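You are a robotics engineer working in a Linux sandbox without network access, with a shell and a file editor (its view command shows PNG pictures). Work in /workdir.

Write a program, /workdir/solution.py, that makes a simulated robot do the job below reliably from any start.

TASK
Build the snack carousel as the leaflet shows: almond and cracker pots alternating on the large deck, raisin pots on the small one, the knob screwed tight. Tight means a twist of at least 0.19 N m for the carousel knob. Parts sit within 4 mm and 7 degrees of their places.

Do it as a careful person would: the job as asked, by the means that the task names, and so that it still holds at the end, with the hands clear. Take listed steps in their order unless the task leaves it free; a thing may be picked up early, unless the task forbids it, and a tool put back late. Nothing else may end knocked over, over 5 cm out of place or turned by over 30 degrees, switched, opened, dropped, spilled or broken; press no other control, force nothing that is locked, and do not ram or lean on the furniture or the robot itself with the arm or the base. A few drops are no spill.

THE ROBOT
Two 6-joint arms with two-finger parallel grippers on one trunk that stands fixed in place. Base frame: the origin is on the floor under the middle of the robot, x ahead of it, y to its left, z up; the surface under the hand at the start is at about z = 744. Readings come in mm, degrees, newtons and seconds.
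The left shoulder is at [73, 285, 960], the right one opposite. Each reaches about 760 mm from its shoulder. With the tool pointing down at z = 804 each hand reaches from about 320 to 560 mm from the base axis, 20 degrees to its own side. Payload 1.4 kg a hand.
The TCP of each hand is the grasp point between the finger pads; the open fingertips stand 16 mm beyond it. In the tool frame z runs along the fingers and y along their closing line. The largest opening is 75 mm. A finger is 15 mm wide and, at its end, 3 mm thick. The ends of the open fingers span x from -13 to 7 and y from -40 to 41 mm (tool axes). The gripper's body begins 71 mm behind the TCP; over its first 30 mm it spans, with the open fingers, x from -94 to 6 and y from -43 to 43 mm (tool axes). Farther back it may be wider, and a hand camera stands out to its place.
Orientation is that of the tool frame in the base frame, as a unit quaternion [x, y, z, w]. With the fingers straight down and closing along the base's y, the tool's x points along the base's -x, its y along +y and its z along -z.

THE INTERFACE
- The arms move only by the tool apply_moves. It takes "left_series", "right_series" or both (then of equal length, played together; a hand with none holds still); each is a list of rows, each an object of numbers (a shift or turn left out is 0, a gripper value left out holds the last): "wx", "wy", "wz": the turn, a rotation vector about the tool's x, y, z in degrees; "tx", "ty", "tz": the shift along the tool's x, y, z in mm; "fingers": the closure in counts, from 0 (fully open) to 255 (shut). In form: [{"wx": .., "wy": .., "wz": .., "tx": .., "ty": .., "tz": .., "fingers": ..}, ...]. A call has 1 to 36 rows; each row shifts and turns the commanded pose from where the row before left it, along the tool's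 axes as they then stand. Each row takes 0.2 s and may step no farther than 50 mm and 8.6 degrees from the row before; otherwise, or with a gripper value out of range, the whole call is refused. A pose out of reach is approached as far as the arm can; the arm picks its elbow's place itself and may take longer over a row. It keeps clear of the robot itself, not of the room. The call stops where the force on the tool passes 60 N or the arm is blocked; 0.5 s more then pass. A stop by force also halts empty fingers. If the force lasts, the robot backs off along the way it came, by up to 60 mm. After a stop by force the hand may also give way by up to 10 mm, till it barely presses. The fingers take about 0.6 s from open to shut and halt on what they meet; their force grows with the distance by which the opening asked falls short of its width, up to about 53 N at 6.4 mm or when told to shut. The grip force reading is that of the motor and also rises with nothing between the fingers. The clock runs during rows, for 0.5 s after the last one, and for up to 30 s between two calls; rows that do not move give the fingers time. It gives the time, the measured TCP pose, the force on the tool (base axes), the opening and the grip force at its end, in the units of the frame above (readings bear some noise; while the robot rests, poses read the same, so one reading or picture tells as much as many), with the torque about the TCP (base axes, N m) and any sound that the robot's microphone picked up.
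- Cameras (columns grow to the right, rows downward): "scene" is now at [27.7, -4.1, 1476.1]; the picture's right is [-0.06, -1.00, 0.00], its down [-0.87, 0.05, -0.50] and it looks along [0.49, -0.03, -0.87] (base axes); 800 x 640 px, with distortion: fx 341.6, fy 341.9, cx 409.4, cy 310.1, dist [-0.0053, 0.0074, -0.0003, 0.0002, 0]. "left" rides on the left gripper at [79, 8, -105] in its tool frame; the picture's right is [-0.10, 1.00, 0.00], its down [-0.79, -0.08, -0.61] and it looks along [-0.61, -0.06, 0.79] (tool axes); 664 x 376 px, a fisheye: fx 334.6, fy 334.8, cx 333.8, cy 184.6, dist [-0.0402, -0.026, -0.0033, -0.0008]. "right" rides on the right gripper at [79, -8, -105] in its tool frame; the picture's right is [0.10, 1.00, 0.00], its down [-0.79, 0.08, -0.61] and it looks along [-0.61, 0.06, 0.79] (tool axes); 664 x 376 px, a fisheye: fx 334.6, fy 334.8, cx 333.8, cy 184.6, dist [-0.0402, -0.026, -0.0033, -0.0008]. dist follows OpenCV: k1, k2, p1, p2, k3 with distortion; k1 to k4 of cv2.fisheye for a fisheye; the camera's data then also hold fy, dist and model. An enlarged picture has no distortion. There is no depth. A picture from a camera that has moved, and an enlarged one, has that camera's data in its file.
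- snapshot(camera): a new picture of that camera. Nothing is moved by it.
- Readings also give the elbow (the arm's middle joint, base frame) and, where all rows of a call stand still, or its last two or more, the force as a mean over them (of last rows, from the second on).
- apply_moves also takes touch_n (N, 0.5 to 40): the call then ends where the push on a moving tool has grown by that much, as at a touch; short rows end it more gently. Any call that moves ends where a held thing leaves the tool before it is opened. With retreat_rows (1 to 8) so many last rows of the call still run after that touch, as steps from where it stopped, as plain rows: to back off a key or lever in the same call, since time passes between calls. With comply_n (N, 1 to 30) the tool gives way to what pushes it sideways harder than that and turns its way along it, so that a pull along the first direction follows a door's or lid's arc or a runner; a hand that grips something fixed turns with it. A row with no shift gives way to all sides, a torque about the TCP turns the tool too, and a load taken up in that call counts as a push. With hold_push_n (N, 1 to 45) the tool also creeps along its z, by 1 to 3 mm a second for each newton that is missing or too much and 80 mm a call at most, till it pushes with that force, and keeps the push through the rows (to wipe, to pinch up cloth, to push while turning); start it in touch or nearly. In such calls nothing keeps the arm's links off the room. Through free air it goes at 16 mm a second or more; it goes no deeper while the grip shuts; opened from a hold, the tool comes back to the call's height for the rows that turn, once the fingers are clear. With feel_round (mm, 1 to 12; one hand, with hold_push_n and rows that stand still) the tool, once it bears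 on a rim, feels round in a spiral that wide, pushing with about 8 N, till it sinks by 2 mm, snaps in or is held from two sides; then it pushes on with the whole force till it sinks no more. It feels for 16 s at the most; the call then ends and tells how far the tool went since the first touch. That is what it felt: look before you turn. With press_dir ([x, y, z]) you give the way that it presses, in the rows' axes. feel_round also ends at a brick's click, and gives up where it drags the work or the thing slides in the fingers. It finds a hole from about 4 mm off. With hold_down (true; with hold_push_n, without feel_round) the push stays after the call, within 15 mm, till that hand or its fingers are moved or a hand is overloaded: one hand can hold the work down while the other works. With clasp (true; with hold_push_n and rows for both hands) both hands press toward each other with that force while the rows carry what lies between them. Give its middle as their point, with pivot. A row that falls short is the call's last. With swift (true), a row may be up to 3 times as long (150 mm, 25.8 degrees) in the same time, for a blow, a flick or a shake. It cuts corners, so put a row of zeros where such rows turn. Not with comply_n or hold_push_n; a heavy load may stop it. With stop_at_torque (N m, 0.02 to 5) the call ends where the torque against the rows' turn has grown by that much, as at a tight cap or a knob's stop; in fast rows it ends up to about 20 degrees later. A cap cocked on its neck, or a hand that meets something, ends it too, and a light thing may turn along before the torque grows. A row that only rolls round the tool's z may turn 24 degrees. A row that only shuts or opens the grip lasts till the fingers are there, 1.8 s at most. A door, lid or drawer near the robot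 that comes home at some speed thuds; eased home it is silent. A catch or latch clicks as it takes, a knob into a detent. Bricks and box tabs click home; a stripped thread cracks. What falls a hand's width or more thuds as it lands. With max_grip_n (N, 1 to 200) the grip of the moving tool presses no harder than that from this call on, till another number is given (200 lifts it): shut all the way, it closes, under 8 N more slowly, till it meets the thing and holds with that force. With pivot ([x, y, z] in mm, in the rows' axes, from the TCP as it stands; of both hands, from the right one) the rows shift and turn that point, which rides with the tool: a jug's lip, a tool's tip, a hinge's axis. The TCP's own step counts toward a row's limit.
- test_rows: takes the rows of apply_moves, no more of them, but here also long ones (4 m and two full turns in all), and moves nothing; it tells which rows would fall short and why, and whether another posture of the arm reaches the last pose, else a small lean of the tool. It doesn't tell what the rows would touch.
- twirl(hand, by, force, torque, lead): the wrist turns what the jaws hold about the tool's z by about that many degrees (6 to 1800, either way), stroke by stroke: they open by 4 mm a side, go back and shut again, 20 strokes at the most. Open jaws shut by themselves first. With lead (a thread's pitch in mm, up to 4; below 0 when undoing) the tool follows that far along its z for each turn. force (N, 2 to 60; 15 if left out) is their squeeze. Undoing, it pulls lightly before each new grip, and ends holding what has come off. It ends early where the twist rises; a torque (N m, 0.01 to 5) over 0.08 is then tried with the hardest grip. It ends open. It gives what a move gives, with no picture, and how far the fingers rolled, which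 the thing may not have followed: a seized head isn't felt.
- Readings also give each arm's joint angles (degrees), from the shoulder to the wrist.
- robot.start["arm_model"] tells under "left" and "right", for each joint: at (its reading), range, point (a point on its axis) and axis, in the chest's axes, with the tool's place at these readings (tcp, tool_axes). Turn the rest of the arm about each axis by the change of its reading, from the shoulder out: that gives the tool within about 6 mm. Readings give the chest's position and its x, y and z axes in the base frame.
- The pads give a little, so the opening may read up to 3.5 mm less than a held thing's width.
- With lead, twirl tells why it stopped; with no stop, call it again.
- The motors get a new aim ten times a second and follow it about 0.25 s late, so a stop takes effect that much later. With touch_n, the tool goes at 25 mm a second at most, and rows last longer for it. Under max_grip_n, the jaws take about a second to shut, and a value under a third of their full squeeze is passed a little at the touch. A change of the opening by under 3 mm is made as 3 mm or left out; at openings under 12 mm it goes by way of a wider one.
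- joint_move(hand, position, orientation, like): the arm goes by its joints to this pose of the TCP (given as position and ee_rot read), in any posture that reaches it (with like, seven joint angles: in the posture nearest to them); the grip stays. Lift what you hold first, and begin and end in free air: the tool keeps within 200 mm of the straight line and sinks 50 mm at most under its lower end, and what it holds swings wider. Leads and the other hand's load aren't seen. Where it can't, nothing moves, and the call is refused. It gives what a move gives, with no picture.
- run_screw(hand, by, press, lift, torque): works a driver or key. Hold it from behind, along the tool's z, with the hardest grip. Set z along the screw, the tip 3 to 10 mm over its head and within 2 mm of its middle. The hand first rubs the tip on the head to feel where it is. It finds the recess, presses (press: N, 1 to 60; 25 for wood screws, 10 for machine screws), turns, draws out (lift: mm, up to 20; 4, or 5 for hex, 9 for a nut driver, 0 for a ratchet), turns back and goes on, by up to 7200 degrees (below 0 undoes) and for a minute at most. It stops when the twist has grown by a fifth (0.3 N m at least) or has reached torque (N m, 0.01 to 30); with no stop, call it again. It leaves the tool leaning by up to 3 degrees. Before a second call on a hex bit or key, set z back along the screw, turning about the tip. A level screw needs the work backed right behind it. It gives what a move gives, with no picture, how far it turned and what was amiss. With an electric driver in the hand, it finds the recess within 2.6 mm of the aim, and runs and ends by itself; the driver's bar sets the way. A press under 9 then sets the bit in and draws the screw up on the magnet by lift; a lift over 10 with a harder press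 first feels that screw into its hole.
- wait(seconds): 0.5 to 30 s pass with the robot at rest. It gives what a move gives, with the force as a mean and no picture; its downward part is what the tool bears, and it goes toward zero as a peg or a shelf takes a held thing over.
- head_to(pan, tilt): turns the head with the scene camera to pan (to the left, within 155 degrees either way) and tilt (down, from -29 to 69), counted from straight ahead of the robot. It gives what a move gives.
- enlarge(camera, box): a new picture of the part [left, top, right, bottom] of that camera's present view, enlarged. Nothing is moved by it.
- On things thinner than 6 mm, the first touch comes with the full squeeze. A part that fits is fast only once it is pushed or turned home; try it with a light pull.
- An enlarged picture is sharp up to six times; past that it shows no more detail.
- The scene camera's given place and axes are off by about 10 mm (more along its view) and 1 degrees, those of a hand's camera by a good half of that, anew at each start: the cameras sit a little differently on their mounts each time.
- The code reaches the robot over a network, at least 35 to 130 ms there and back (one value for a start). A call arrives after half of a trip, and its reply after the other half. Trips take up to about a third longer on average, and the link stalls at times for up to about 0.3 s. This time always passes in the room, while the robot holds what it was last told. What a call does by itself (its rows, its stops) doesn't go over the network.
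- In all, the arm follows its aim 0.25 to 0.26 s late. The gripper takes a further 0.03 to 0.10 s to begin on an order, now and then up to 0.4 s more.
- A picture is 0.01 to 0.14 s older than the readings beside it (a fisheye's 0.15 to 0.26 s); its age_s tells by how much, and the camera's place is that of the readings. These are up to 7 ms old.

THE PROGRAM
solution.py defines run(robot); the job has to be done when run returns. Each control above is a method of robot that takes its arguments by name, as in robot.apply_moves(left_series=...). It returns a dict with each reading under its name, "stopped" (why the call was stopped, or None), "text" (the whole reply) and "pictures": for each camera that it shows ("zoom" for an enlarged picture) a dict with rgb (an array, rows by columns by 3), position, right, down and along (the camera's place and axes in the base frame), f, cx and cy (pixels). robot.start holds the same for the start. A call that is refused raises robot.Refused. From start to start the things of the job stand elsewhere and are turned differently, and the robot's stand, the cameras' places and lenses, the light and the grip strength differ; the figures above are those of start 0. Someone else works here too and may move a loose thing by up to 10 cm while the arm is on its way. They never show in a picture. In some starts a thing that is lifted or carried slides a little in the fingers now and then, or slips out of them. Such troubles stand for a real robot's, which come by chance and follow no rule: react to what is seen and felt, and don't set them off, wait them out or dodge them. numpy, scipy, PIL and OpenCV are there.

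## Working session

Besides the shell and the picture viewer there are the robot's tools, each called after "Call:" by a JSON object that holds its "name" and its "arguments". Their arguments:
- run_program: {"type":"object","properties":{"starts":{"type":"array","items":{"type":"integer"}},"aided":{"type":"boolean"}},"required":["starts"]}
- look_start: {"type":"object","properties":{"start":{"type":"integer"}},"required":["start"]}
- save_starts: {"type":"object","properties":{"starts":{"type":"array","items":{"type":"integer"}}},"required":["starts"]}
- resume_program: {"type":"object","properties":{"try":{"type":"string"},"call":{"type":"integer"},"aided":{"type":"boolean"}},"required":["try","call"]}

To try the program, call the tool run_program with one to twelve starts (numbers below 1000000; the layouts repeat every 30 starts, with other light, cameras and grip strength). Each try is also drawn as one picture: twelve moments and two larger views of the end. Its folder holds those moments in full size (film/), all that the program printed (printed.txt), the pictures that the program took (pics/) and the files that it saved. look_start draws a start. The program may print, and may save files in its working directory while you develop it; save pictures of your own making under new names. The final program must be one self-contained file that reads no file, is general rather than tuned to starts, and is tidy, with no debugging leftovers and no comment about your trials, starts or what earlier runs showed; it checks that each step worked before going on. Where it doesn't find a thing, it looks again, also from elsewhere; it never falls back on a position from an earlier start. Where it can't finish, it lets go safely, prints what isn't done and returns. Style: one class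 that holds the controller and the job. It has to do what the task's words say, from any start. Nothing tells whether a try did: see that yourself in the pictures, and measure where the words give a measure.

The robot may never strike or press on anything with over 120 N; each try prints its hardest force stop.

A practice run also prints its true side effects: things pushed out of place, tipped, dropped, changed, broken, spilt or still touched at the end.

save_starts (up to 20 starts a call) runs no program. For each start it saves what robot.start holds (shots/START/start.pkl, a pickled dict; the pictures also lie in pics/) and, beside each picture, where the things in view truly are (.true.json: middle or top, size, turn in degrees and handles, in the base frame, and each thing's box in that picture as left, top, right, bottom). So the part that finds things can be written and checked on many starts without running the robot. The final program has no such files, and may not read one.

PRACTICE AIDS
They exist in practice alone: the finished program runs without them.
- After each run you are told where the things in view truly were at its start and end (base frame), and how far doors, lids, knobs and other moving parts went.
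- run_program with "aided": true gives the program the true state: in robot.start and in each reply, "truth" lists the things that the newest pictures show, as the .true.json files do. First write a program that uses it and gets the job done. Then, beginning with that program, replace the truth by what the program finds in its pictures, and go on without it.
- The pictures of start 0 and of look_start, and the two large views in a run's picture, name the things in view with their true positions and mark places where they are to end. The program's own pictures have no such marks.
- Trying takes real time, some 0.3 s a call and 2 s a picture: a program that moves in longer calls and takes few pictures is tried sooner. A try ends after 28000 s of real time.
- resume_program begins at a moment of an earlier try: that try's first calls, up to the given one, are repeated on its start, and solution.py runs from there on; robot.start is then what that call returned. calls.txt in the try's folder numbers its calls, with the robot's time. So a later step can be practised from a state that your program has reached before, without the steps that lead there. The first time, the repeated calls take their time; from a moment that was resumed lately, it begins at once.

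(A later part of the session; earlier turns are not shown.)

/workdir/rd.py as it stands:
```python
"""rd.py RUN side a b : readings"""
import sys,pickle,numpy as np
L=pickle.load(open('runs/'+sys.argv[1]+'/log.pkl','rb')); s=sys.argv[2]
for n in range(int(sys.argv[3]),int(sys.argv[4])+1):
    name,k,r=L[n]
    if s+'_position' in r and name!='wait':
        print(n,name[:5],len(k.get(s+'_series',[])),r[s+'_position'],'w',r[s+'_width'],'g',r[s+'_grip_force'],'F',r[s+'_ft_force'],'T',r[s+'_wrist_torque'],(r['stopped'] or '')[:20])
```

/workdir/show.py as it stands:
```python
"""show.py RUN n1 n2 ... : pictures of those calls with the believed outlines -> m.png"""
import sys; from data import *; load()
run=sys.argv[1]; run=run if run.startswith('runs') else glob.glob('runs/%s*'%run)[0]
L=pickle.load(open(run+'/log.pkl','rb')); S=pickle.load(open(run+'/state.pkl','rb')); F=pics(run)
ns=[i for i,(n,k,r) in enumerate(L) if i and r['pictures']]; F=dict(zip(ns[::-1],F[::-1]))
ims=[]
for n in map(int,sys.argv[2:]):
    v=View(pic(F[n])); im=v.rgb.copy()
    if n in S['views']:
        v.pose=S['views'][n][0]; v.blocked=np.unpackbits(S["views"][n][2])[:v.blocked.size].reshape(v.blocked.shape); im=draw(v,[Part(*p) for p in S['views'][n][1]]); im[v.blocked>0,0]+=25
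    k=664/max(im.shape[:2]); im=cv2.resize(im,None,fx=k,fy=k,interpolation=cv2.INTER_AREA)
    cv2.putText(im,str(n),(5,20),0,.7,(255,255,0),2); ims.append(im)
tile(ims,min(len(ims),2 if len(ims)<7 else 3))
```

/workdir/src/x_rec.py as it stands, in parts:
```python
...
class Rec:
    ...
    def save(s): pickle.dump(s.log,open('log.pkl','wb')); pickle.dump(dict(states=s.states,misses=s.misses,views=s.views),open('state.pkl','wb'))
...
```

Call:
{"name": "run_program", "arguments": {"starts": [35,40,49,110,82,113,96]}}

```text
start 35: the program ran to its end; ended at 1640 s after 824 calls; force stops 0; side effects: none; picture: runs/024_start35/film.png
truly, at the start (base frame, mm): thrust bearing middle [346.0, -147.0, 751.0], turned 12.0 degrees; large deck middle [470.0, 222.0, 765.0], turned -89.0 degrees; almond pot middle [508.0, -178.0, 776.0], turned -7.0 degrees; cracker pot middle [499.0, -257.0, 776.0], turned 33.0 degrees; almond pot middle [284.0, -250.0, 766.0], turned 12.0 degrees; cracker pot middle [548.0, -367.0, 770.0], turned -103.0 degrees; almond pot middle [425.0, -249.0, 776.0], turned -127.0 degrees; cracker pot middle [434.0, -170.0, 776.0], turned -167.0 degrees; long spacer middle [500.0, -113.0, 747.0], turned -35.0 degrees; small deck middle [433.0, 466.0, 763.0], turned -99.0 degrees; raisin pot middle [482.0, -514.0, 768.0], turned -139.0 degrees; raisin pot middle [458.0, -337.0, 768.0], turned -36.0 degrees; raisin pot middle [418.0, -438.0, 768.0], turned 141.0 degrees; short spacer middle [415.0, -100.0, 745.0], turned 175.0 degrees; brass collar middle [293.0, -408.0, 747.0], turned -97.0 degrees; carousel knob middle [339.0, -565.0, 756.0], turned 136.0 degrees
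truly, at the end (base frame, mm): large deck middle [471.0, -7.0, 790.0], turned 15.0 degrees; almond pot middle [420.0, -58.0, 810.0], turned 132.0 degrees; cracker pot middle [521.0, 43.0, 810.0], turned 57.0 degrees; almond pot middle [539.0, -25.0, 810.0], turned -126.0 degrees; cracker pot middle [489.0, -75.0, 810.0], turned 25.0 degrees; almond pot middle [453.0, 63.0, 810.0], turned 134.0 degrees; cracker pot middle [402.0, 12.0, 810.0], turned -51.0 degrees; small deck middle [470.0, -7.0, 868.0], turned 38.0 degrees; raisin pot middle [419.0, -14.0, 882.0], turned 37.0 degrees; raisin pot middle [489.0, 39.0, 882.0], turned 108.0 degrees; raisin pot middle [502.0, -46.0, 882.0], turned 99.0 degrees; short spacer middle [471.0, -8.0, 895.0], turned -35.0 degrees; brass collar middle [470.0, -8.0, 909.0], turned 127.0 degrees; carousel knob middle [471.0, -8.0, 936.0], turned -53.0 degrees
 2.7
Not done: check the raisin pot, which is not seen at its place
                                                                                                                                                                                                                                                                                                                                                                                                                                                                                                                                                                                                                                                                                                                                                                                                                                                                                                                                                                                                                                                                                                                                                                                                                                                                                                                                                                                                                                                                           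                                                                                                                                                                                                                                                                                                                                                                                                                                                                                                                                                                                                                                                                                                                                                                                                                                                                                                                                                                                                                     
END t 1640.1 real 4112 cpu 180

start 40: the program ran to its end; ended at 1650 s after 957 calls; force stops 0; side effects: none; picture: runs/024_start40/film.png
truly, at the start (base frame, mm): thrust bearing middle [507.0, -177.0, 750.0], turned -40.0 degrees; large deck middle [559.0, 173.0, 762.0], turned 176.0 degrees; almond pot middle [666.0, -142.0, 769.0], turned -49.0 degrees; cracker pot middle [564.0, -395.0, 773.0], turned 36.0 degrees; almond pot middle [657.0, -419.0, 773.0], turned 120.0 degrees; cracker pot middle [657.0, -344.0, 773.0], turned 80.0 degrees; almond pot middle [482.0, -99.0, 764.0], turned -12.0 degrees; cracker pot middle [587.0, -194.0, 773.0], turned -160.0 degrees; long spacer middle [500.0, -384.0, 763.0], turned 156.0 degrees; small deck middle [600.0, 453.0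, 761.0], turned -154.0 degrees; raisin pot middle [698.0, -555.0, 757.0], turned -50.0 degrees; raisin pot middle [574.0, -296.0, 766.0], turned 156.0 degrees; raisin pot middle [442.0, -457.0, 754.0], turned -90.0 degrees; short spacer middle [520.0, -318.0, 753.0], turned -65.0 degrees; brass collar middle [484.0, -511.0, 747.0], turned 170.0 degrees; carousel knob middle [547.0, -497.0, 763.0], turned 68.0 degrees
truly, at the end (base frame, mm): large deck middle [602.0, -29.0, 786.0], turned -69.0 degrees; almond pot middle [549.0, 13.0, 804.0], turned -100.0 degrees; cracker pot middle [611.0, 38.0, 804.0], turned -35.0 degrees; almond pot middle [592.0, -94.0, 804.0], turned -158.0 degrees; cracker pot middle [539.0, -52.0, 804.0], turned 126.0 degrees; cracker pot middle [654.0, -69.0, 804.0], turned 1.0 degrees; small deck middle [603.0, -29.0, 859.0], turned -53.0 degrees; raisin pot middle [598.0, 19.0, 873.0], turned -20.0 degrees; raisin pot middle [646.0, -48.0, 873.0], turned -118.0 degrees; raisin pot middle [566.0, -58.0, 873.0], turned -45.0 degrees; short spacer middle [602.0, -29.0, 884.0], turned 11.0 degrees; brass collar middle [602.0, -29.0, 897.0], turned -150.0 degrees; carousel knob middle [602.0, -29.0, 923.0], turned -65.0 degrees
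 at its place, check the raisin pot, which is not seen at its place
                                                                                                                                                                                                                                                                                                                                                                                                                                                                                                                                                                                                                                                                                                                                                                                                                                                                                                                                                                                                                                                                                                                                                                                                                                                                                                                                                                                                                                                                                                                                                                                                                                                                                                                                                                                                                                                                                                                                                                                                                                                                                                                                                                                                                                                                                                                                                                                                                            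                                                                    
END t 1649.4 real 4150 cpu 120

start 49: the program ran to its end; ended at 637 s after 331 calls; force stops 0; side effects: none; picture: runs/024_start49/film.png
truly, at the start (base frame, mm): thrust bearing middle [387.0, -204.0, 751.0], turned -80.0 degrees; large deck middle [352.0, 250.0, 765.0], turned -93.0 degrees; almond pot middle [497.0, -280.0, 777.0], turned -10.0 degrees; cracker pot middle [579.0, -255.0, 777.0], turned 20.0 degrees; almond pot middle [581.0, -425.0, 777.0], turned 130.0 degrees; cracker pot middle [591.0, -323.0, 777.0], turned 36.0 degrees; almond pot middle [331.0, -390.0, 760.0], turned -82.0 degrees; cracker pot middle [463.0, -191.0, 777.0], turned -150.0 degrees; long spacer middle [401.0, -287.0, 766.0], turned -80.0 degrees; small deck middle [421.0, 462.0, 763.0], turned -30.0 degrees; raisin pot middle [622.0, -514.0, 769.0], turned -107.0 degrees; raisin pot middle [491.0, -356.0, 769.0], turned -70.0 degrees; raisin pot middle [455.0, -491.0, 769.0], turned -171.0 degrees; short spacer middle [515.0, -151.0, 754.0], turned 135.0 degrees; brass collar middle [475.0, -427.0, 750.0], turned 31.0 degrees; carousel knob middle [554.0, -491.0, 766.0], turned 56.0 degrees
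truly, at the end (base frame, mm): thrust bearing middle [461.0, -17.0, 765.0], turned -4.0 degrees; large deck middle [462.0, -18.0, 792.0], turned 106.0 degrees; almond pot middle [481.0, 54.0, 812.0], turned -170.0 degrees; cracker pot middle [445.0, -91.0, 812.0], turned 47.0 degrees; almond pot middle [515.0, -72.0, 812.0], turned -131.0 degrees; cracker pot middle [591.0, -323.0, 777.0], turned 36.0 degrees; almond pot middle [331.0, -390.0, 760.0], turned -82.0 degrees; cracker pot middle [535.0, 1.0, 812.0], turned -164.0 degrees; long spacer middle [401.0, -287.0, 766.0], turned -80.0 degrees; small deck middle [421.0, 462.0, 763.0], turned -30.0 degrees; raisin pot middle [622.0, -514.0, 769.0], turned -107.0 degrees; raisin pot middle [491.0, -356.0, 769.0], turned -70.0 degrees; raisin pot middle [455.0, -491.0, 769.0], turned -171.0 degrees; short spacer middle [515.0, -151.0, 754.0], turned 135.0 degrees; brass collar middle [475.0, -427.0, 750.0], turned 31.0 degrees; carousel knob middle [554.0, -491.0, 766.0], turned 56.0 degrees
hort spacer, put on the collar, put on the knob, screw the knob tight
                                                                                                                                                                                                                                                                                                                                                                                                                                                                                                                                                                                                                                                                                                                                                                                                                                                                                                                                                                                                                                                                                                                                                                                                                                                                                                                  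                                                                                                                                                                                                                                                                                                                                                                                                                                                                                                                                                                                                                                                                                                                                                                                                                                                                                                                                                                                                                                                                                                                                                                              
END t 636.9 real 1529 cpu 96

start 110: the program ran to its end; ended at 855 s after 470 calls; force stops 0; side effects: carousel low is still touched; picture: runs/024_start110/film.png
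truly, at the start (base frame, mm): thrust bearing middle [448.0, -75.0, 750.0], turned -89.0 degrees; large deck middle [486.0, 336.0, 764.0], turned -75.0 degrees; almond pot middle [667.0, -92.0, 774.0], turned 10.0 degrees; cracker pot middle [688.0, -159.0, 760.0], turned -89.0 degrees; almond pot middle [534.0, -361.0, 776.0], turned 25.0 degrees; cracker pot middle [437.0, -200.0, 776.0], turned 149.0 degrees; almond pot middle [528.0, -157.0, 776.0], turned -119.0 degrees; cracker pot middle [528.0, -20.0, 775.0], turned 94.0 degrees; long spacer middle [607.0, -36.0, 766.0], turned -53.0 degrees; small deck middle [452.0, 566.0, 762.0], turned -81.0 degrees; raisin pot middle [499.0, -436.0, 769.0], turned -7.0 degrees; raisin pot middle [519.0, -259.0, 769.0], turned 46.0 degrees; raisin pot middle [442.0, -369.0, 769.0], turned -63.0 degrees; short spacer middle [437.0, -7.0, 747.0], turned -13.0 degrees; carousel knob middle [629.0, -448.0, 766.0], turned -100.0 degrees; jar board middle [530.0, -242.0, 743.0], turned -89.0 degrees
truly, at the end (base frame, mm): thrust bearing middle [385.0, 16.0, 765.0], turned -53.0 degrees; large deck middle [449.0, 24.0, 1005.0], turned -105.0 degrees; almond pot middle [667.0, -92.0, 774.0], turned 10.0 degrees; cracker pot middle [688.0, -159.0, 760.0], turned -89.0 degrees; almond pot middle [535.0, -383.0, 776.0], turned 28.0 degrees; cracker pot middle [431.0, -226.0, 776.0], turned 151.0 degrees; almond pot middle [520.0, -180.0, 776.0], turned -116.0 degrees; cracker pot middle [591.0, -235.0, 776.0], turned 53.0 degrees; long spacer middle [593.0, -55.0, 766.0], turned -51.0 degrees; small deck middle [452.0, 566.0, 762.0], turned -81.0 degrees; raisin pot middle [504.0, -460.0, 769.0], turned -5.0 degrees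; raisin pot middle [515.0, -282.0, 769.0], turned 49.0 degrees; raisin pot middle [443.0, -395.0, 769.0], turned -60.0 degrees; short spacer middle [425.0, -134.0, 754.0], turned -15.0 degrees; brass collar middle [602.0, -388.0, 749.0], turned -33.0 degrees; carousel knob middle [634.0, -466.0, 766.0], turned -97.0 degrees
ort spacer, put on the collar, put on the knob, screw the knob tight
                                                                                                                                                                                                                                                                                                                                                                                                                                                                                                                                                                                                                                                                                                                                                                                                                                                                                                                                                                                                                                                                                                                                                                                                                                                                                                                                                                                                                                                                                                                                                                                                                                                                                                                                                                                                                                                                                                                                                                                                                                                                                    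                                                                                                                                                                                                                                                                                                                                                                                                            
END t 855.1 real 2280 cpu 252

start 82: the program ran to its end; ended at 2192 s after 1124 calls; force stops 0; side effects: none; picture: runs/024_start82/film.png
truly, at the start (base frame, mm): thrust bearing middle [409.0, -111.0, 753.0], turned -91.0 degrees; large deck middle [479.0, 276.0, 767.0], turned 167.0 degrees; almond pot middle [581.0, -101.0, 778.0], turned 51.0 degrees; cracker pot middle [485.0, -53.0, 775.0], turned -89.0 degrees; almond pot middle [656.0, -442.0, 762.0], turned -91.0 degrees; cracker pot middle [564.0, -275.0, 778.0], turned 81.0 degrees; almond pot middle [598.0, -211.0, 778.0], turned 7.0 degrees; cracker pot middle [485.0, -123.0, 778.0], turned -158.0 degrees; long spacer middle [600.0, -42.0, 758.0], turned 14.0 degrees; small deck middle [416.0, 523.0, 765.0], turned 128.0 degrees; raisin pot middle [523.0, -420.0, 771.0], turned 1.0 degrees; raisin pot middle [459.0, -252.0, 771.0], turned -13.0 degrees; raisin pot middle [480.0, -482.0, 771.0], turned -101.0 degrees; short spacer middle [410.0, -33.0, 746.0], turned 80.0 degrees; brass collar middle [454.0, -393.0, 752.0], turned 26.0 degrees; carousel knob middle [392.0, -397.0, 768.0], turned 0.0 degrees
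truly, at the end (base frame, mm): large deck middle [502.0, 44.0, 793.0], turned -66.0 degrees; almond pot middle [569.0, 74.0, 814.0], turned -112.0 degrees; cracker pot middle [509.0, 118.0, 814.0], turned 6.0 degrees; almond pot middle [496.0, -30.0, 814.0], turned 83.0 degrees; cracker pot middle [434.0, 14.0, 814.0], turned -78.0 degrees; almond pot middle [442.0, 87.0, 814.0], turned -8.0 degrees; cracker pot middle [562.0, 1.0, 814.0], turned 24.0 degrees; small deck middle [503.0, 42.0, 874.0], turned 50.0 degrees; raisin pot middle [544.0, 9.0, 889.0], turned -19.0 degrees; raisin pot middle [511.0, 94.0, 889.0], turned -62.0 degrees; raisin pot middle [453.0, 23.0, 889.0], turned -63.0 degrees; short spacer middle [502.0, 44.0, 902.0], turned -54.0 degrees; brass collar middle [502.0, 43.0, 917.0], turned 95.0 degrees; carousel knob middle [503.0, 43.0, 945.0], turned -163.0 degrees
1.2 -0.   0.4] gap 3.4
The carousel is built and its knob is tight.
                                                                                                                                                                                                                                                                                                                                                                                                                                                                                                                                                                                                                                                                                                                                                                                                                                                                                                                                                                                                                                                                                                                                                                                                                                                                                                                                                                                                                                                                                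                                                                                                                                                                                                                                                                                                                                                                                                                                                                                                                                                                                                                                                                                                                                                                                                                                                                                                                                                                                                                
END t 2191.8 real 4623 cpu 354

start 113: the program ran to its end; ended at 815 s after 416 calls; force stops 0; side effects: none; picture: runs/024_start113/film.png
truly, at the start (base frame, mm): thrust bearing middle [363.0, 19.0, 744.0], turned -86.0 degrees; large deck middle [447.0, 297.0, 766.0], turned -67.0 degrees; almond pot middle [546.0, -97.0, 776.0], turned 3.0 degrees; cracker pot middle [608.0, -245.0, 772.0], turned 75.0 degrees; almond pot middle [557.0, -328.0, 776.0], turned 123.0 degrees; cracker pot middle [342.0, -215.0, 761.0], turned 98.0 degrees; almond pot middle [479.0, -178.0, 776.0], turned -117.0 degrees; cracker pot middle [475.0, -101.0, 776.0], turned -157.0 degrees; long spacer middle [523.0, -44.0, 757.0], turned -167.0 degrees; small deck middle [430.0, 539.0, 764.0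], turned 62.0 degrees; raisin pot middle [417.0, -385.0, 769.0], turned -98.0 degrees; raisin pot middle [468.0, -43.0, 760.0], turned -178.0 degrees; raisin pot middle [470.0, -317.0, 769.0], turned -151.0 degrees; short spacer middle [370.0, -55.0, 746.0], turned 175.0 degrees; brass collar middle [442.0, -441.0, 751.0], turned 127.0 degrees; carousel knob middle [526.0, -497.0, 757.0], turned 101.0 degrees
truly, at the end (base frame, mm): large deck middle [485.0, 70.0, 790.0], turned 168.0 degrees; almond pot middle [434.0, 115.0, 809.0], turned 25.0 degrees; cracker pot middle [537.0, 24.0, 809.0], turned 179.0 degrees; almond pot middle [471.0, 2.0, 809.0], turned 169.0 degrees; cracker pot middle [342.0, -215.0, 761.0], turned 98.0 degrees; almond pot middle [550.0, 90.0, 809.0], turned 42.0 degrees; cracker pot middle [499.0, 136.0, 809.0], turned -122.0 degrees; long spacer middle [401.0, -139.0, 766.0], turned 164.0 degrees; small deck middle [430.0, 539.0, 764.0], turned 62.0 degrees; raisin pot middle [417.0, -385.0, 769.0], turned -98.0 degrees; raisin pot middle [450.0, -247.0, 769.0], turned 17.0 degrees; raisin pot middle [470.0, -317.0, 769.0], turned -151.0 degrees; short spacer middle [370.0, -55.0, 746.0], turned 175.0 degrees; brass collar middle [442.0, -441.0, 751.0], turned 127.0 degrees; carousel knob middle [526.0, -497.0, 757.0], turned 101.0 degrees; jar board middle [482.0, -255.0, 746.0], turned -87.0 degrees
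ort spacer, put on the collar, put on the knob, screw the knob tight
                                                                                                                                                                                                                                                                                                                                                                                                                                                                                                                                                                                                                                                                                                                                                                                                                                                                                                                                                                                                                                                                                                                                                                                                                                                                                                                                                                                                                                                                                                                                                                                                                                                                                                                                                                                                                                                                                                                                                                                                                                                                                                                                                                                                                                                                                                                                                                                                                           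                                                                     
END t 815.0 real 1985 cpu 190

start 96: the program ran to its end; ended at 1545 s after 809 calls; force stops 0; side effects: none; picture: runs/024_start96/film.png
truly, at the start (base frame, mm): thrust bearing middle [464.0, -193.0, 762.0], turned 136.0 degrees; large deck middle [457.0, 289.0, 775.0], turned -70.0 degrees; almond pot middle [564.0, -130.0, 785.0], turned -2.0 degrees; cracker pot middle [376.0, -212.0, 781.0], turned -5.0 degrees; almond pot middle [509.0, -435.0, 785.0], turned -19.0 degrees; cracker pot middle [613.0, -272.0, 781.0], turned 13.0 degrees; almond pot middle [613.0, -198.0, 781.0], turned -102.0 degrees; cracker pot middle [500.0, -52.0, 780.0], turned -9.0 degrees; long spacer middle [613.0, -70.0, 767.0], turned -15.0 degrees; small deck middle [465.0, 530.0, 774.0], turned -128.0 degrees; raisin pot middle [583.0, -458.0, 778.0], turned -9.0 degrees; raisin pot middle [491.0, -276.0, 778.0], turned -82.0 degrees; raisin pot middle [489.0, -351.0, 778.0], turned -42.0 degrees; short spacer middle [396.0, -84.0, 761.0], turned 64.0 degrees; brass collar middle [608.0, -361.0, 752.0], turned -83.0 degrees; carousel knob middle [412.0, -436.0, 775.0], turned 20.0 degrees
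truly, at the end (base frame, mm): large deck middle [526.0, 57.0, 798.0], turned 170.0 degrees; cracker pot middle [537.0, 123.0, 816.0], turned -140.0 degrees; almond pot middle [476.0, 101.0, 816.0], turned 137.0 degrees; cracker pot middle [463.0, 36.0, 816.0], turned 57.0 degrees; almond pot middle [515.0, -8.0, 816.0], turned -33.0 degrees; cracker pot middle [577.0, 15.0, 816.0], turned -98.0 degrees; small deck middle [527.0, 56.0, 871.0], turned -79.0 degrees; raisin pot middle [480.0, 46.0, 884.0], turned 49.0 degrees; raisin pot middle [541.0, 101.0, 884.0], turned 75.0 degrees; raisin pot middle [558.0, 22.0, 884.0], turned 17.0 degrees; short spacer middle [526.0, 57.0, 895.0], turned 109.0 degrees; brass collar middle [526.0, 57.0, 908.0], turned -6.0 degrees; carousel knob middle [527.0, 57.0, 934.0], turned 54.0 degrees
 [2.4 2.8 0.1] gap 2.7
The carousel is built and its knob is tight.
                                                                                                                                                                                                                                                                                                                                                                                                                                                                                                                                                                                                                                                                                                                                                                                                                                                                                                                                                                                                                                                                                                                                                                                                                                                                                                                                                                                                                                                                                                                                           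                                                                                                                                                                                                                                                                                                                                                                                                                                                                                                                                                                                                                                                                                                                                                                                                                                                                                                                                                     
END t 1544.3 real 3957 cpu 190
```

```bash
cd /workdir && for s in 35 40 49 110 82 113 96; do echo "== $s"; grep -nE "Trouble|Not done|!!|lost|Traceback|Error" runs/024_start$s/printed.txt | cut -c1-140 | awk -F: '{k=$2$3; if(k!=p) print; p=k}' | head -20; done
```

```text
== 35
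207:   !! call 500 left hand out of reach, approached as far as the arm can: row 3 (row 3: the arm would meet [221.3, 168.6, 980.8] [431.7, 
231:   lost collar [ 282.6 -412.1  751.9]
233:Trouble (collar): something is not where it was
310:   !! call 807 stopped in row 5 (right hand): the torque grew by the amount asked; the commanded pose is  [221.5, 344.7, 1163.5] [471.9,
314:Not done: check the raisin pot, which is not seen at its place
== 40
119:   !! call 295 stopped in row 4 (right hand): the held thing left the tool; the commanded pose is now the [224.3, 341.7, 1171.2] [641.2,
120:Trouble (pot): stopped in row 4 (right hand): the held thing left the tool; the commanded pose is now the measured one
131:   !! call 325 stopped in row 5 (right hand): the held thing left the tool; the commanded pose is now the [224.2, 341.7, 1171.2] [653.9,
132:Trouble (pot): stopped in row 5 (right hand): the held thing left the tool; the commanded pose is now the measured one
155:   !! call 386 stopped in row 10 (right hand): the held thing left the tool; the commanded pose is now th [224.8, 343.9, 1168.9] [644.8,
156:Trouble (pot): stopped in row 10 (right hand): the held thing left the tool; the commanded pose is now the measured one
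212:   !! call 533 the left tool went since the first touch: [0.4, 0.3, -3.4] [589.6, -23.6, 937.9] [205.1, -337.1, 1155.9] 898.6
213:   !! call 533 stopped in row 3 (left hand): it sank and bears again, or is held from two sides; the comm [589.6, -23.6, 937.9] [205.1, 
215:Trouble (small deck): the small deck did not go over the post
281:   lost collar [ 466.8 -514.1  747.3]
283:Trouble (collar): something is not where it was
355:   !! call 938 stopped in row 6 (left hand): the torque grew by the amount asked; the commanded pose is n [596.7, -32.3, 932.8] [203.2, 
359:Not done: check the raisin pot, which is not seen at its place, check the raisin pot, which is not seen at its place
== 49
82:   lost almond pot [ 589.6 -422.9  781.7]
83:Trouble (pot): something is not where it was
94:   !! call 228 left hand out of reach, approached as far as the arm can: row 9 (row 9: the arm would meet [196.1, 189.5, 994.2] [396.6, -
116:   !! call 271 right hand out of reach, approached as far as the arm can: row 27 (row 27: the arm would m [222.3, 351.0, 1168.4] [317.2,
117:Trouble (pot): row 27 (row 27: the arm would meet the robot's body; short by 10.0 mm and 5.0 degrees)
120:   !! call 279 right hand out of reach, approached as far as the arm can: row 17 (row 17: the arm would m [222.3, 351.0, 1168.4] [323.3,
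121:Trouble (pot): row 17 (row 17: the arm would meet the robot's body; short by 23.0 mm and 2.0 degrees)
124:   !! call 287 right hand out of reach, approached as far as the arm can: row 15 (row 15: the arm would m [222.3, 351.0, 1168.4] [322.1,
125:Trouble (pot): row 15 (row 15: the arm would meet the robot's body; short by 23.0 mm and 2.0 degrees)
128:   !! call 295 right hand out of reach, approached as far as the arm can: row 15 (row 15: the arm would m [222.3, 351.1, 1168.4] [322.7,
129:Trouble (pot): row 15 (row 15: the arm would meet the robot's body; short by 22.0 mm and 2.0 degrees)
132:   !! call 303 right hand out of reach, approached as far as the arm can: row 15 (row 15: the arm would m [222.3, 351.0, 1168.4] [323.0,
133:Trouble (pot): row 15 (row 15: the arm would meet the robot's body; short by 23.0 mm and 2.0 degrees)
136:   !! call 311 right hand out of reach, approached as far as the arm can: row 15 (row 15: the arm would m [222.3, 351.0, 1168.4] [323.6,
137:Trouble (pot): row 15 (row 15: the arm would meet the robot's body; short by 23.0 mm and 2.0 degrees)
140:   !! call 319 right hand out of reach, approached as far as the arm can: row 15 (row 15: the arm would m [222.3, 351.0, 1168.4] [323.6,
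141:Trouble (pot): row 15 (row 15: the arm would meet the robot's body; short by 24.0 mm and 2.0 degrees)
144:   !! call 327 right hand out of reach, approached as far as the arm can: row 15 (row 15: the arm would m [222.3, 351.0, 1168.4] [322.7,
145:Trouble (pot): row 15 (row 15: the arm would meet the robot's body; short by 22.0 mm and 2.0 degrees)
146:Not done: put on the pot, put on the pot, put on the long spacer, put on the small deck, put on the pot, put on the pot, put on the pot,
== 110
39:   lost bearing [452.7 -68.4 754.9]
41:Trouble (bearing): something is not where it was
114:Trouble (large deck): the large deck does not sit at its place
148:Trouble (large deck): the carousel is not where it was
150:Trouble (large deck): there is no place to set the large deck down
156:Trouble (large deck): the carousel is not where it was
158:Trouble (large deck): there is no place to set the large deck down
172:Trouble (large deck): the large deck did not go over the stud
174:Trouble (large deck): there is no place to set the large deck down
188:Trouble (large deck): the large deck did not go over the stud
189:Trouble (letting go): there is no place to set the large deck down
192:Not done: put on the large deck, put on the pot, put on the pot, put on the pot, put on the pot, put on the pot, put on the pot, put on 
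== 82
190:   lost long spacer [502.6 693.  753.1]
191:Trouble (pot): something is not where it was
210:Trouble (pot): the fingers missed the almond pot
309:   lost small deck [418.  520.6 767.6]
310:Trouble (small deck): something is not where it was
349:   !! call 775 stopped in row 7 (right hand): the held thing left the tool; the commanded pose is now the [216.4, 348.8, 1163.7] [505.2,
350:Trouble (pot): stopped in row 7 (right hand): the held thing left the tool; the commanded pose is now the measured one
456:   !! call 1105 stopped in row 24 (left hand): the torque grew by the amount asked; the commanded pose is  [501.7, 44.7, 952.2] [222.1, 
== 113
67:   lost almond pot [ 478.7 -180.5  778.6]
68:Trouble (large deck): something is not where it was
117:   !! call 283 left hand out of reach, approached as far as the arm can: row 8 (row 8: the arm would meet [239.1, 205.3, 960.5] [421.2, 
129:   !! call 309 left hand out of reach, approached as far as the arm can: row 8 (row 8: the arm would meet [233.2, 213.1, 969.2] [416.3, 
142:   !! call 340 left hand out of reach, approached as far as the arm can: row 4 (row 4: the arm would meet [174.2, 293.1, 961.6] [412.0, 
154:   !! call 364 left hand out of reach, approached as far as the arm can: row 8 (row 8: the arm would meet [238.0, 211.4, 966.0] [418.5, 
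165:   !! call 380 left hand out of reach, approached as far as the arm can: row 28 (row 28: the arm would me [323.0, -222.3, 806.5] [229.6,
166:Trouble (pot): row 28 (row 28: the arm would meet the robot's body; short by 9.0 mm and 0.0 degrees)
168:   !! call 383 left hand out of reach, approached as far as the arm can: row 1 (row 1: the arm would meet [322.7, -221.3, 805.0] [229.6,
169:Trouble (pot): row 1 (row 1: the arm would meet the robot's body; short by 6.0 mm and 0.0 degrees)
173:   !! call 391 left hand out of reach, approached as far as the arm can: row 28 (row 28: the arm would me [322.9, -223.5, 804.0] [229.6,
174:Trouble (pot): row 28 (row 28: the arm would meet the robot's body; short by 8.0 mm and 0.0 degrees)
176:   !! call 394 left hand out of reach, approached as far as the arm can: row 1 (row 1: the arm would meet [322.5, -223.5, 804.5] [229.6,
177:Trouble (pot): row 1 (row 1: the arm would meet the robot's body; short by 6.0 mm and 0.0 degrees)
179:   !! call 397 left hand out of reach, approached as far as the arm can: row 1 (row 1: the arm would meet [321.7, -223.3, 804.5] [229.6,
180:Trouble (pot): row 1 (row 1: the arm would meet the robot's body; short by 3.0 mm and 0.0 degrees)
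182:   !! call 400 left hand out of reach, approached as far as the arm can: row 1 (row 1: the arm would meet [320.9, -224.0, 804.1] [229.6,
183:Trouble (pot): row 1 (row 1: the arm would meet the robot's body; short by 4.0 mm and 0.0 degrees)
185:   !! call 403 left hand out of reach, approached as far as the arm can: row 1 (row 1: the arm would meet [321.3, -223.8, 804.0] [229.6,
186:Trouble (pot): row 1 (row 1: the arm would meet the robot's body; short by 5.0 mm and 0.0 degrees)
== 96
49:   lost cracker pot [506.7 -62.2 770.6]
50:Trouble (large deck): something is not where it was
253:   lost knob [ 407.7 -446.   767.7]
254:Trouble (knob): something is not where it was
302:   !! call 771 stopped in row 23 (left hand): the torque grew by the amount asked; the commanded pose is  [523.4, 53.3, 941.4] [209.9, -
306:   !! call 790 stopped in row 3 (left hand): the torque grew by the amount asked; the commanded pose is n [522.0, 49.6, 944.1] [209.9, -
```

```bash
cd /workdir && sed -n '25,192p' runs/024_start110/printed.txt | grep -v "^   see" | cut -c1-150 | head -100
```

```text
  find cracker pot 0.84/92
  find almond pot 0.60/90 0.77/42 0.57/86 0.87/0
  find bearing 0.87/5*
  find long spacer 0.76/0 0.76/0
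  find long spacer 
  find short spacer 0.76/90
  find short spacer 
  find cracker pot 0.84/92*
  find almond pot 0.77/42* 0.87/0 0.78/9 0.52/99
  find long spacer 0.76/0 0.76/0*
  find short spacer 0.76/90*
STEP bearing 0 call 89 t 174.1
 plan right bearing [453. -68. 755.] tilt 5 lean -55 hold 2 cost 5.5 take 3.8 stops 0 seat
   lost bearing [452.7 -68.4 754.9]
   lost bearing [452.7 -68.4 754.9]
Trouble (bearing): something is not where it was
STEP bearing 1 call 92 t 210.6
  find bearing 0.96/0*
 plan left bearing [514. -90. 756.] tilt 0 lean -55 hold 3 cost 7.6 take 6.2 stops 0 seat
  closed 49.3/51.5 [-0.   0.7 -1.3]
   hold 130+0.77/0.6 133+0.72/0.8 127-0.17/0.7 [-4.4  0.3  2. ] [-0.2  0.1 -0.1]
   peck [-0.7  0.3] [ -1.3  -0.1 -10.4]
   peck [-0.4  0.2] [-0.2  0.4 -8.5]
   slide [0.1 0.  1.5] [ 0.8 -1.1 -0.5]
   slide [ 0.1 -0.1  0.3] [-0.7 -0.2 -1.6]
   slide [-0.3 -1.5  0.2] [-2.8  0.6  0.5]
   slide [-0.3 -1.3 -1.3] [-0.3  0.3  0.2]
   slide [-0.2 -1.   2.3] [ 0.3 -0.7 -0.7]
   slide [ 0.2 -1.2  1.9] [-1.2 -0.2 -0.1]
   sits 0.59 off 1.1 tilt 0.0
   sits 0.62 off 0.6 tilt 1.7
STEP large deck 0 call 159 t 325.1
 plan right cracker pot [533. -12. 780.] tilt 11 lean -30 hold 0 cost 7.7 take 2.3 stops 1 (array([ 600., -210.,  782.]), array([0., 0., 1.]))
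  closed 51.0/51.8 [-0.3 -0.5 -3. ]
   route gap 22 slack -1.7 [27.  15.8]
   route gap 22 slack -1.7 [27.  15.8]
   hold 175+0.85/0.7 178+0.78/0.5 172+0.76/0.6 [ 0.8  0.2 -0.8] [ 0.   1.6 -0.4]
 plan left short spacer [441.   1. 752.] tilt 89 lean -75 hold 1 cost 9.6 take 3.3 stops 1 (array([ 440., -100.,  759.]), array([0., 0., 1.]))
  closed 24.9/25.9 [-0.7  0.1 -0.4]
   hold 202+0.83/0.3 205+0.80/0.7 199+0.63/0.6 [ 0.2  0.2 -0.4] [-0.   1.9 -0.1]
 plan left large deck [489. 342. 770.] tilt 0 lean -60 hold 1 cost 4.7 take 4.1 stops 0 seat
  closed 32.2/32.4 [-0.1 -0.6 -0.2]
   hold 227+0.91/0.9 230+0.84/1.0 224+0.76/0.9 [-0.4  0.8  1.9] [-2.8 -5.1 -1.3]
   peck [-0.7  0.3] [ 5.1  7.2 -7.4]
   peck [-0.4  0.2] [ 3.2 -1.1 -3.2]
   peck [-0.4  0.2] [ 1.6 -0.7 -3.8]
   slide [ 1.8  0.2 -1.4] [ 0.8  0.6 -4.9]
   slide [1.3 0.7 0.7] [ 2.5  0.9 -5.6]
   slide [ 0.8  1.5 -0.5] [ 1.8  0.5 -5. ]
   slide [0.6 1.2 0.5] [ 1.5  0.9 -5.4]
   slide [1.3 1.1 0.2] [ 1.3  0.9 -5.8]
   slide [ 0.8  0.9 -0.4] [ 0.5  2.9 -4.7]
   sits 0.00 off 0.0 tilt 0.0
   sits 0.00 off 0.1 tilt 0.1
Trouble (large deck): the large deck does not sit at its place
STEP large deck 1 call 270 t 544.3
  on post large deck 0.2430140682756883
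  find large deck 0.84/0 0.79/0 0.74/0
  find large deck 
  find raisin pot 1.17/0* 1.07/0* 1.09/0*
  find cracker pot 1.06/0* 1.14/0*
  find almond pot 0.97/0* 0.60/177 0.94/0*
  find long spacer 0.79/0 0.88/0*
  find short spacer 0.87/0*
  find knob 0.92/0*
  find large deck 0.84/0* 0.79/0 0.74/0
 plan left large deck [549. 101. 761.] tilt 0 lean -55 hold 1 cost 4.6 take 3.6 stops 0 seat
  closed 31.6/32.4 [ 5.3 -4.   9.7]
   hold 340+0.70/0.9 343-0.37/0.9 337-0.18/0.7 [-7.3 -0.  -7. ] [-1.8 11.  -2.2]
Trouble (large deck): the carousel is not where it was
STEP large deck 2 call 344 t 689.0
Trouble (large deck): there is no place to set the large deck down
STEP large deck 3 call 345 t 692.6
   hold 353+0.93/0.8 356+0.91/0.8 350-0.09/0.4 [-7.4  0.2 -4.3] [ 4.3 -0.8  2.7]
Trouble (large deck): the carousel is not where it was
STEP large deck 4 call 357 t 711.5
Trouble (large deck): there is no place to set the large deck down
STEP large deck 5 call 358 t 714.8
   hold 366+0.94/0.9 369+0.90/1.0 363+0.61/0.5 [4.6 0.1 0.7] [-0.  -0.2  0.2]
   peck [-0.7  0.4] [ 2.2 -2.8  0.5]
   peck [-0.7  0.4] [ 2.  -1.7 -0.3]
   peck [-2.5  1.7] [ 0.7 -1.2 -0.7]
   peck [0.1 2.3] [ 2.8  1.  -1.4]
   peck [-2.1 -1. ] [ 1.4 -4.1 -1.5]
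   peck [ 1.7 -1.1] [ 3.2 -2.9 -2.4]
   peck [-2.2  3.9] [ 0.9  1.3 -2.7]
   peck [-4.4  0.6] [-2.6 -1.5 -3.1]
Trouble (large deck): the large deck did not go over the stud
STEP large deck 6 call 411 t 781.6
Trouble (large deck): there is no place to set the large deck down
STEP large deck 7 call 412 t 783.1
   hold 421+0.91/0.9 424+0.89/0.9 418+0.67/0.6 [-0.2 -0.1 -1.1] [0.2 3.3 0.2]
   peck [-0.7  0.4] [ 2.4 -3.   0.8]
   peck [-0.7  0.4] [ 2.5 -2.5 -0.2]
   peck [-2.5  1.7] [ 0.1 -1.1 -0.3]
   peck [0.1 2.3] [ 3.   0.1 -1.1]
   peck [-2.1 -1. ] [ 0.7 -3.  -1.5]
   peck [ 1.7 -1.1] [ 3.8 -3.  -2. ]
   peck [-2.2  3.9] [-0.5  2.3 -2.3]
   peck [-4.4  0.6] [-0.5 -1.9 -2.3]
```

View /workdir/runs/024_start110/film.png

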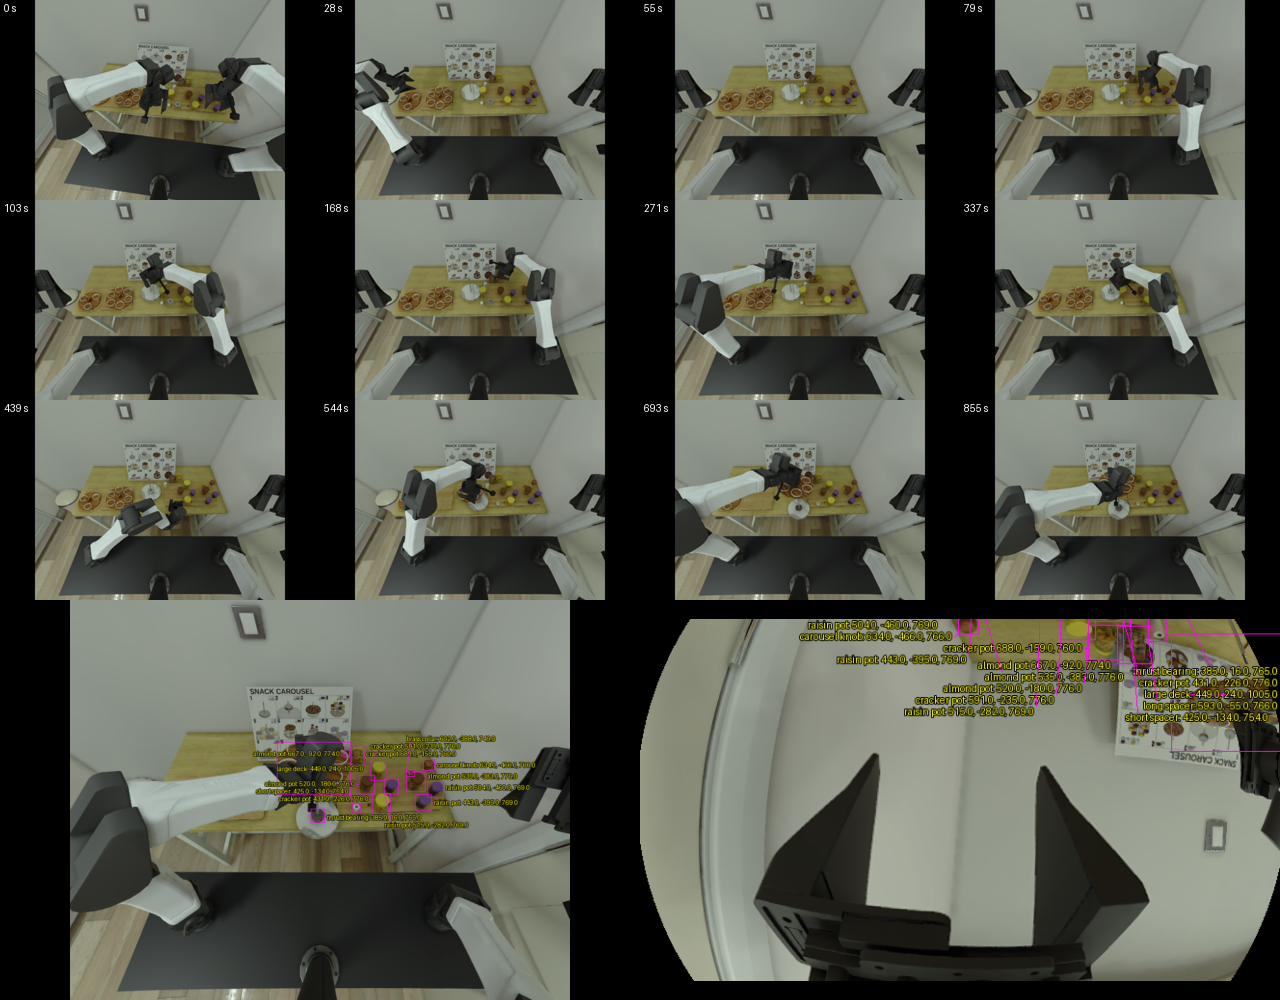

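```bash
cd /workdir && sed -n '88,114p' runs/024_start110/printed.txt | grep "see" | cut -c1-150; python3 rd.py 024_start110 left 218 256 | cut -c1-120; python3 show.py 024_start110 227 230 224 $(sed -n '88,114p' runs/024_start110/printed.txt | grep "see" | awk '$2>232{print $2}' | head -1); python3 -c "
from PIL import Image; i=Image.open('/workdir/m.png'); i.resize((i.width*3//4,i.height*3//4)).save('/workdir/m.png')"
```

```text
   see 212 + short spacer 0.72/1.00 [-0.9  0.1  0.4] low 0.55 long spacer
   see 215 + large deck 0.89/0.66 [-1.1 -0.6 -2.3] 
   see 227 - raisin pot 0.00/0.00 [ 0.  0. -0.] low 0.09 bearing
   see 230 + raisin pot 0.00/0.00 [-0.  -0.5  0. ] 
   see 224 - foot 0.00/0.00 [0. 0. 0.] 
   see 252 + foot 0.29/0.21 [1.1 0.2 1.7] low 0.34 cracker pot
   see 255 - large deck 0.33/0.75 [-0.  0. -0.] low 0.27 long spacer
   see 258 - large deck 0.40/0.69 [-0.  0. -0.] low 0.31 short spacer
   see 261 - large deck 0.36/0.76 [-0. -0. -0.] low 0.36 large deck
   see 264 - large deck 0.32/0.76 [-0.   0.1 -0. ] low 0.32 long spacer
   see 267 - large deck 0.38/0.73 [ 0.  0. -0.] low 0.38 large deck
   see 270 + large deck 0.68/0.82 [ 1.5  7.1 -3.3] low 0.15 long spacer
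218 apply 1 [482.0, 329.9, 770.1] w 44.1 g 0.1 F [-2.1, 0.9, 1.7] T [-0.07, 0.04, -0.01] 
219 apply 7 [482.2, 330.4, 770.2] w 32.2 g 42.0 F [0.1, 0.5, -0.2] T [-0.04, -0.06, -0.09] 
220 apply 4 [471.7, 330.6, 781.2] w 32.2 g 42.3 F [2.1, -0.2, -9.7] T [-0.02, 0.03, 0.03] 
221 apply 23 [533.7, 105.6, 969.2] w 31.9 g 41.0 F [1.9, 2.2, -7.5] T [0.07, -0.06, -0.04] 
222 apply 5 [534.4, 103.9, 970.4] w 31.9 g 41.4 F [-0.8, 5.1, -8.2] T [0.07, -0.01, -0.19] 
225 apply 0 [534.4, 104.0, 970.7] w 31.9 g 40.9 F [2.1, 2.0, -7.3] T [0.2, -0.01, -0.05] 
228 apply 0 [534.4, 104.0, 970.7] w 31.9 g 40.8 F [3.0, 2.7, -7.1] T [0.16, -0.05, 0.01] 
231 apply 0 [534.4, 103.8, 970.7] w 31.9 g 40.9 F [2.7, 3.3, -5.8] T [0.16, 0.12, -0.05] 
232 apply 7 [536.4, 97.2, 968.6] w 31.9 g 41.0 F [-2.9, 5.0, -7.1] T [0.13, -0.05, -0.05] 
233 apply 1 [535.9, 96.8, 968.5] w 31.9 g 41.0 F [0.9, 3.1, -7.1] T [0.12, -0.08, -0.07] 
234 apply 1 [535.1, 97.1, 968.4] w 31.9 g 40.8 F [1.3, 1.1, -9.8] T [0.18, -0.13, 0.05] 
235 apply 1 [535.0, 97.1, 968.0] w 31.9 g 41.1 F [2.1, 1.6, -6.8] T [0.14, -0.09, 0.05] 
236 apply 1 [535.1, 97.0, 968.9] w 31.9 g 40.9 F [7.2, 0.8, -6.7] T [0.2, -0.04, 0.04] 
237 apply 7 [537.3, 93.1, 960.2] w 31.9 g 41.0 F [2.2, 1.2, -6.3] T [0.06, -0.09, 0.08] 
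238 apply 2 [538.1, 93.8, 955.1] w 31.9 g 41.4 F [1.1, 0.7, -6.0] T [0.06, -0.09, 0.06] 
239 apply 6 [540.8, 93.1, 949.3] w 31.6 g 40.8 F [5.8, 0.3, -3.8] T [-0.03, 0.17, 0.04] 
240 apply 4 [538.5, 94.3, 951.1] w 31.6 g 39.7 F [2.0, 0.9, -6.9] T [0.01, -0.06, 0.04] 
241 apply 5 [539.3, 93.2, 948.8] w 31.3 g 38.1 F [1.9, 0.8, -5.9] T [0.07, 0.14, 0.06] 
242 apply 6 [541.1, 93.4, 922.8] w 30.7 g 35.1 F [0.8, 0.6, -4.9] T [-0.01, 0.04, 0.03] 
243 apply 6 [540.6, 93.7, 900.3] w 30.7 g 35.6 F [2.5, 0.9, -5.6] T [-0.01, 0.11, -0.02] 
244 apply 6 [540.0, 94.1, 874.4] w 30.7 g 35.3 F [1.8, 0.5, -5.0] T [0.01, 0.07, 0.06] 
245 apply 6 [539.8, 93.9, 850.7] w 30.7 g 35.6 F [1.5, 0.9, -5.4] T [0.02, 0.06, -0.02] 
246 apply 6 [540.1, 93.0, 825.7] w 30.7 g 35.3 F [1.3, 0.9, -5.8] T [0.05, 0.04, -0.02] 
247 apply 6 [539.7, 93.1, 800.4] w 30.7 g 34.7 F [0.5, 2.9, -4.7] T [0.0, 0.03, 0.01] 
248 apply 4 [536.6, 96.8, 792.7] w 30.7 g 35.8 F [2.4, 2.5, -3.9] T [-0.15, 0.1, 0.07] 
249 apply 3 [540.7, 92.3, 799.4] w 42.0 g 0.8 F [1.2, 1.8, -2.0] T [0.06, 0.01, 0.05] 
250 apply 14 [545.3, 81.4, 935.8] w 41.8 g 0.0 F [-0.3, 0.2, -0.4] T [-0.03, -0.02, -0.01] 
253 apply 19 [624.1, 138.2, 908.9] w 74.8 g 0.2 F [6.3, -0.9, 0.5] T [0.0, 0.03, 0.0] 
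256 apply 13 [409.3, 86.4, 859.0] w 74.8 g 0.7 F [-3.5, 3.1, -0.9] T [-0.03, -0.05, -0.02] 
```

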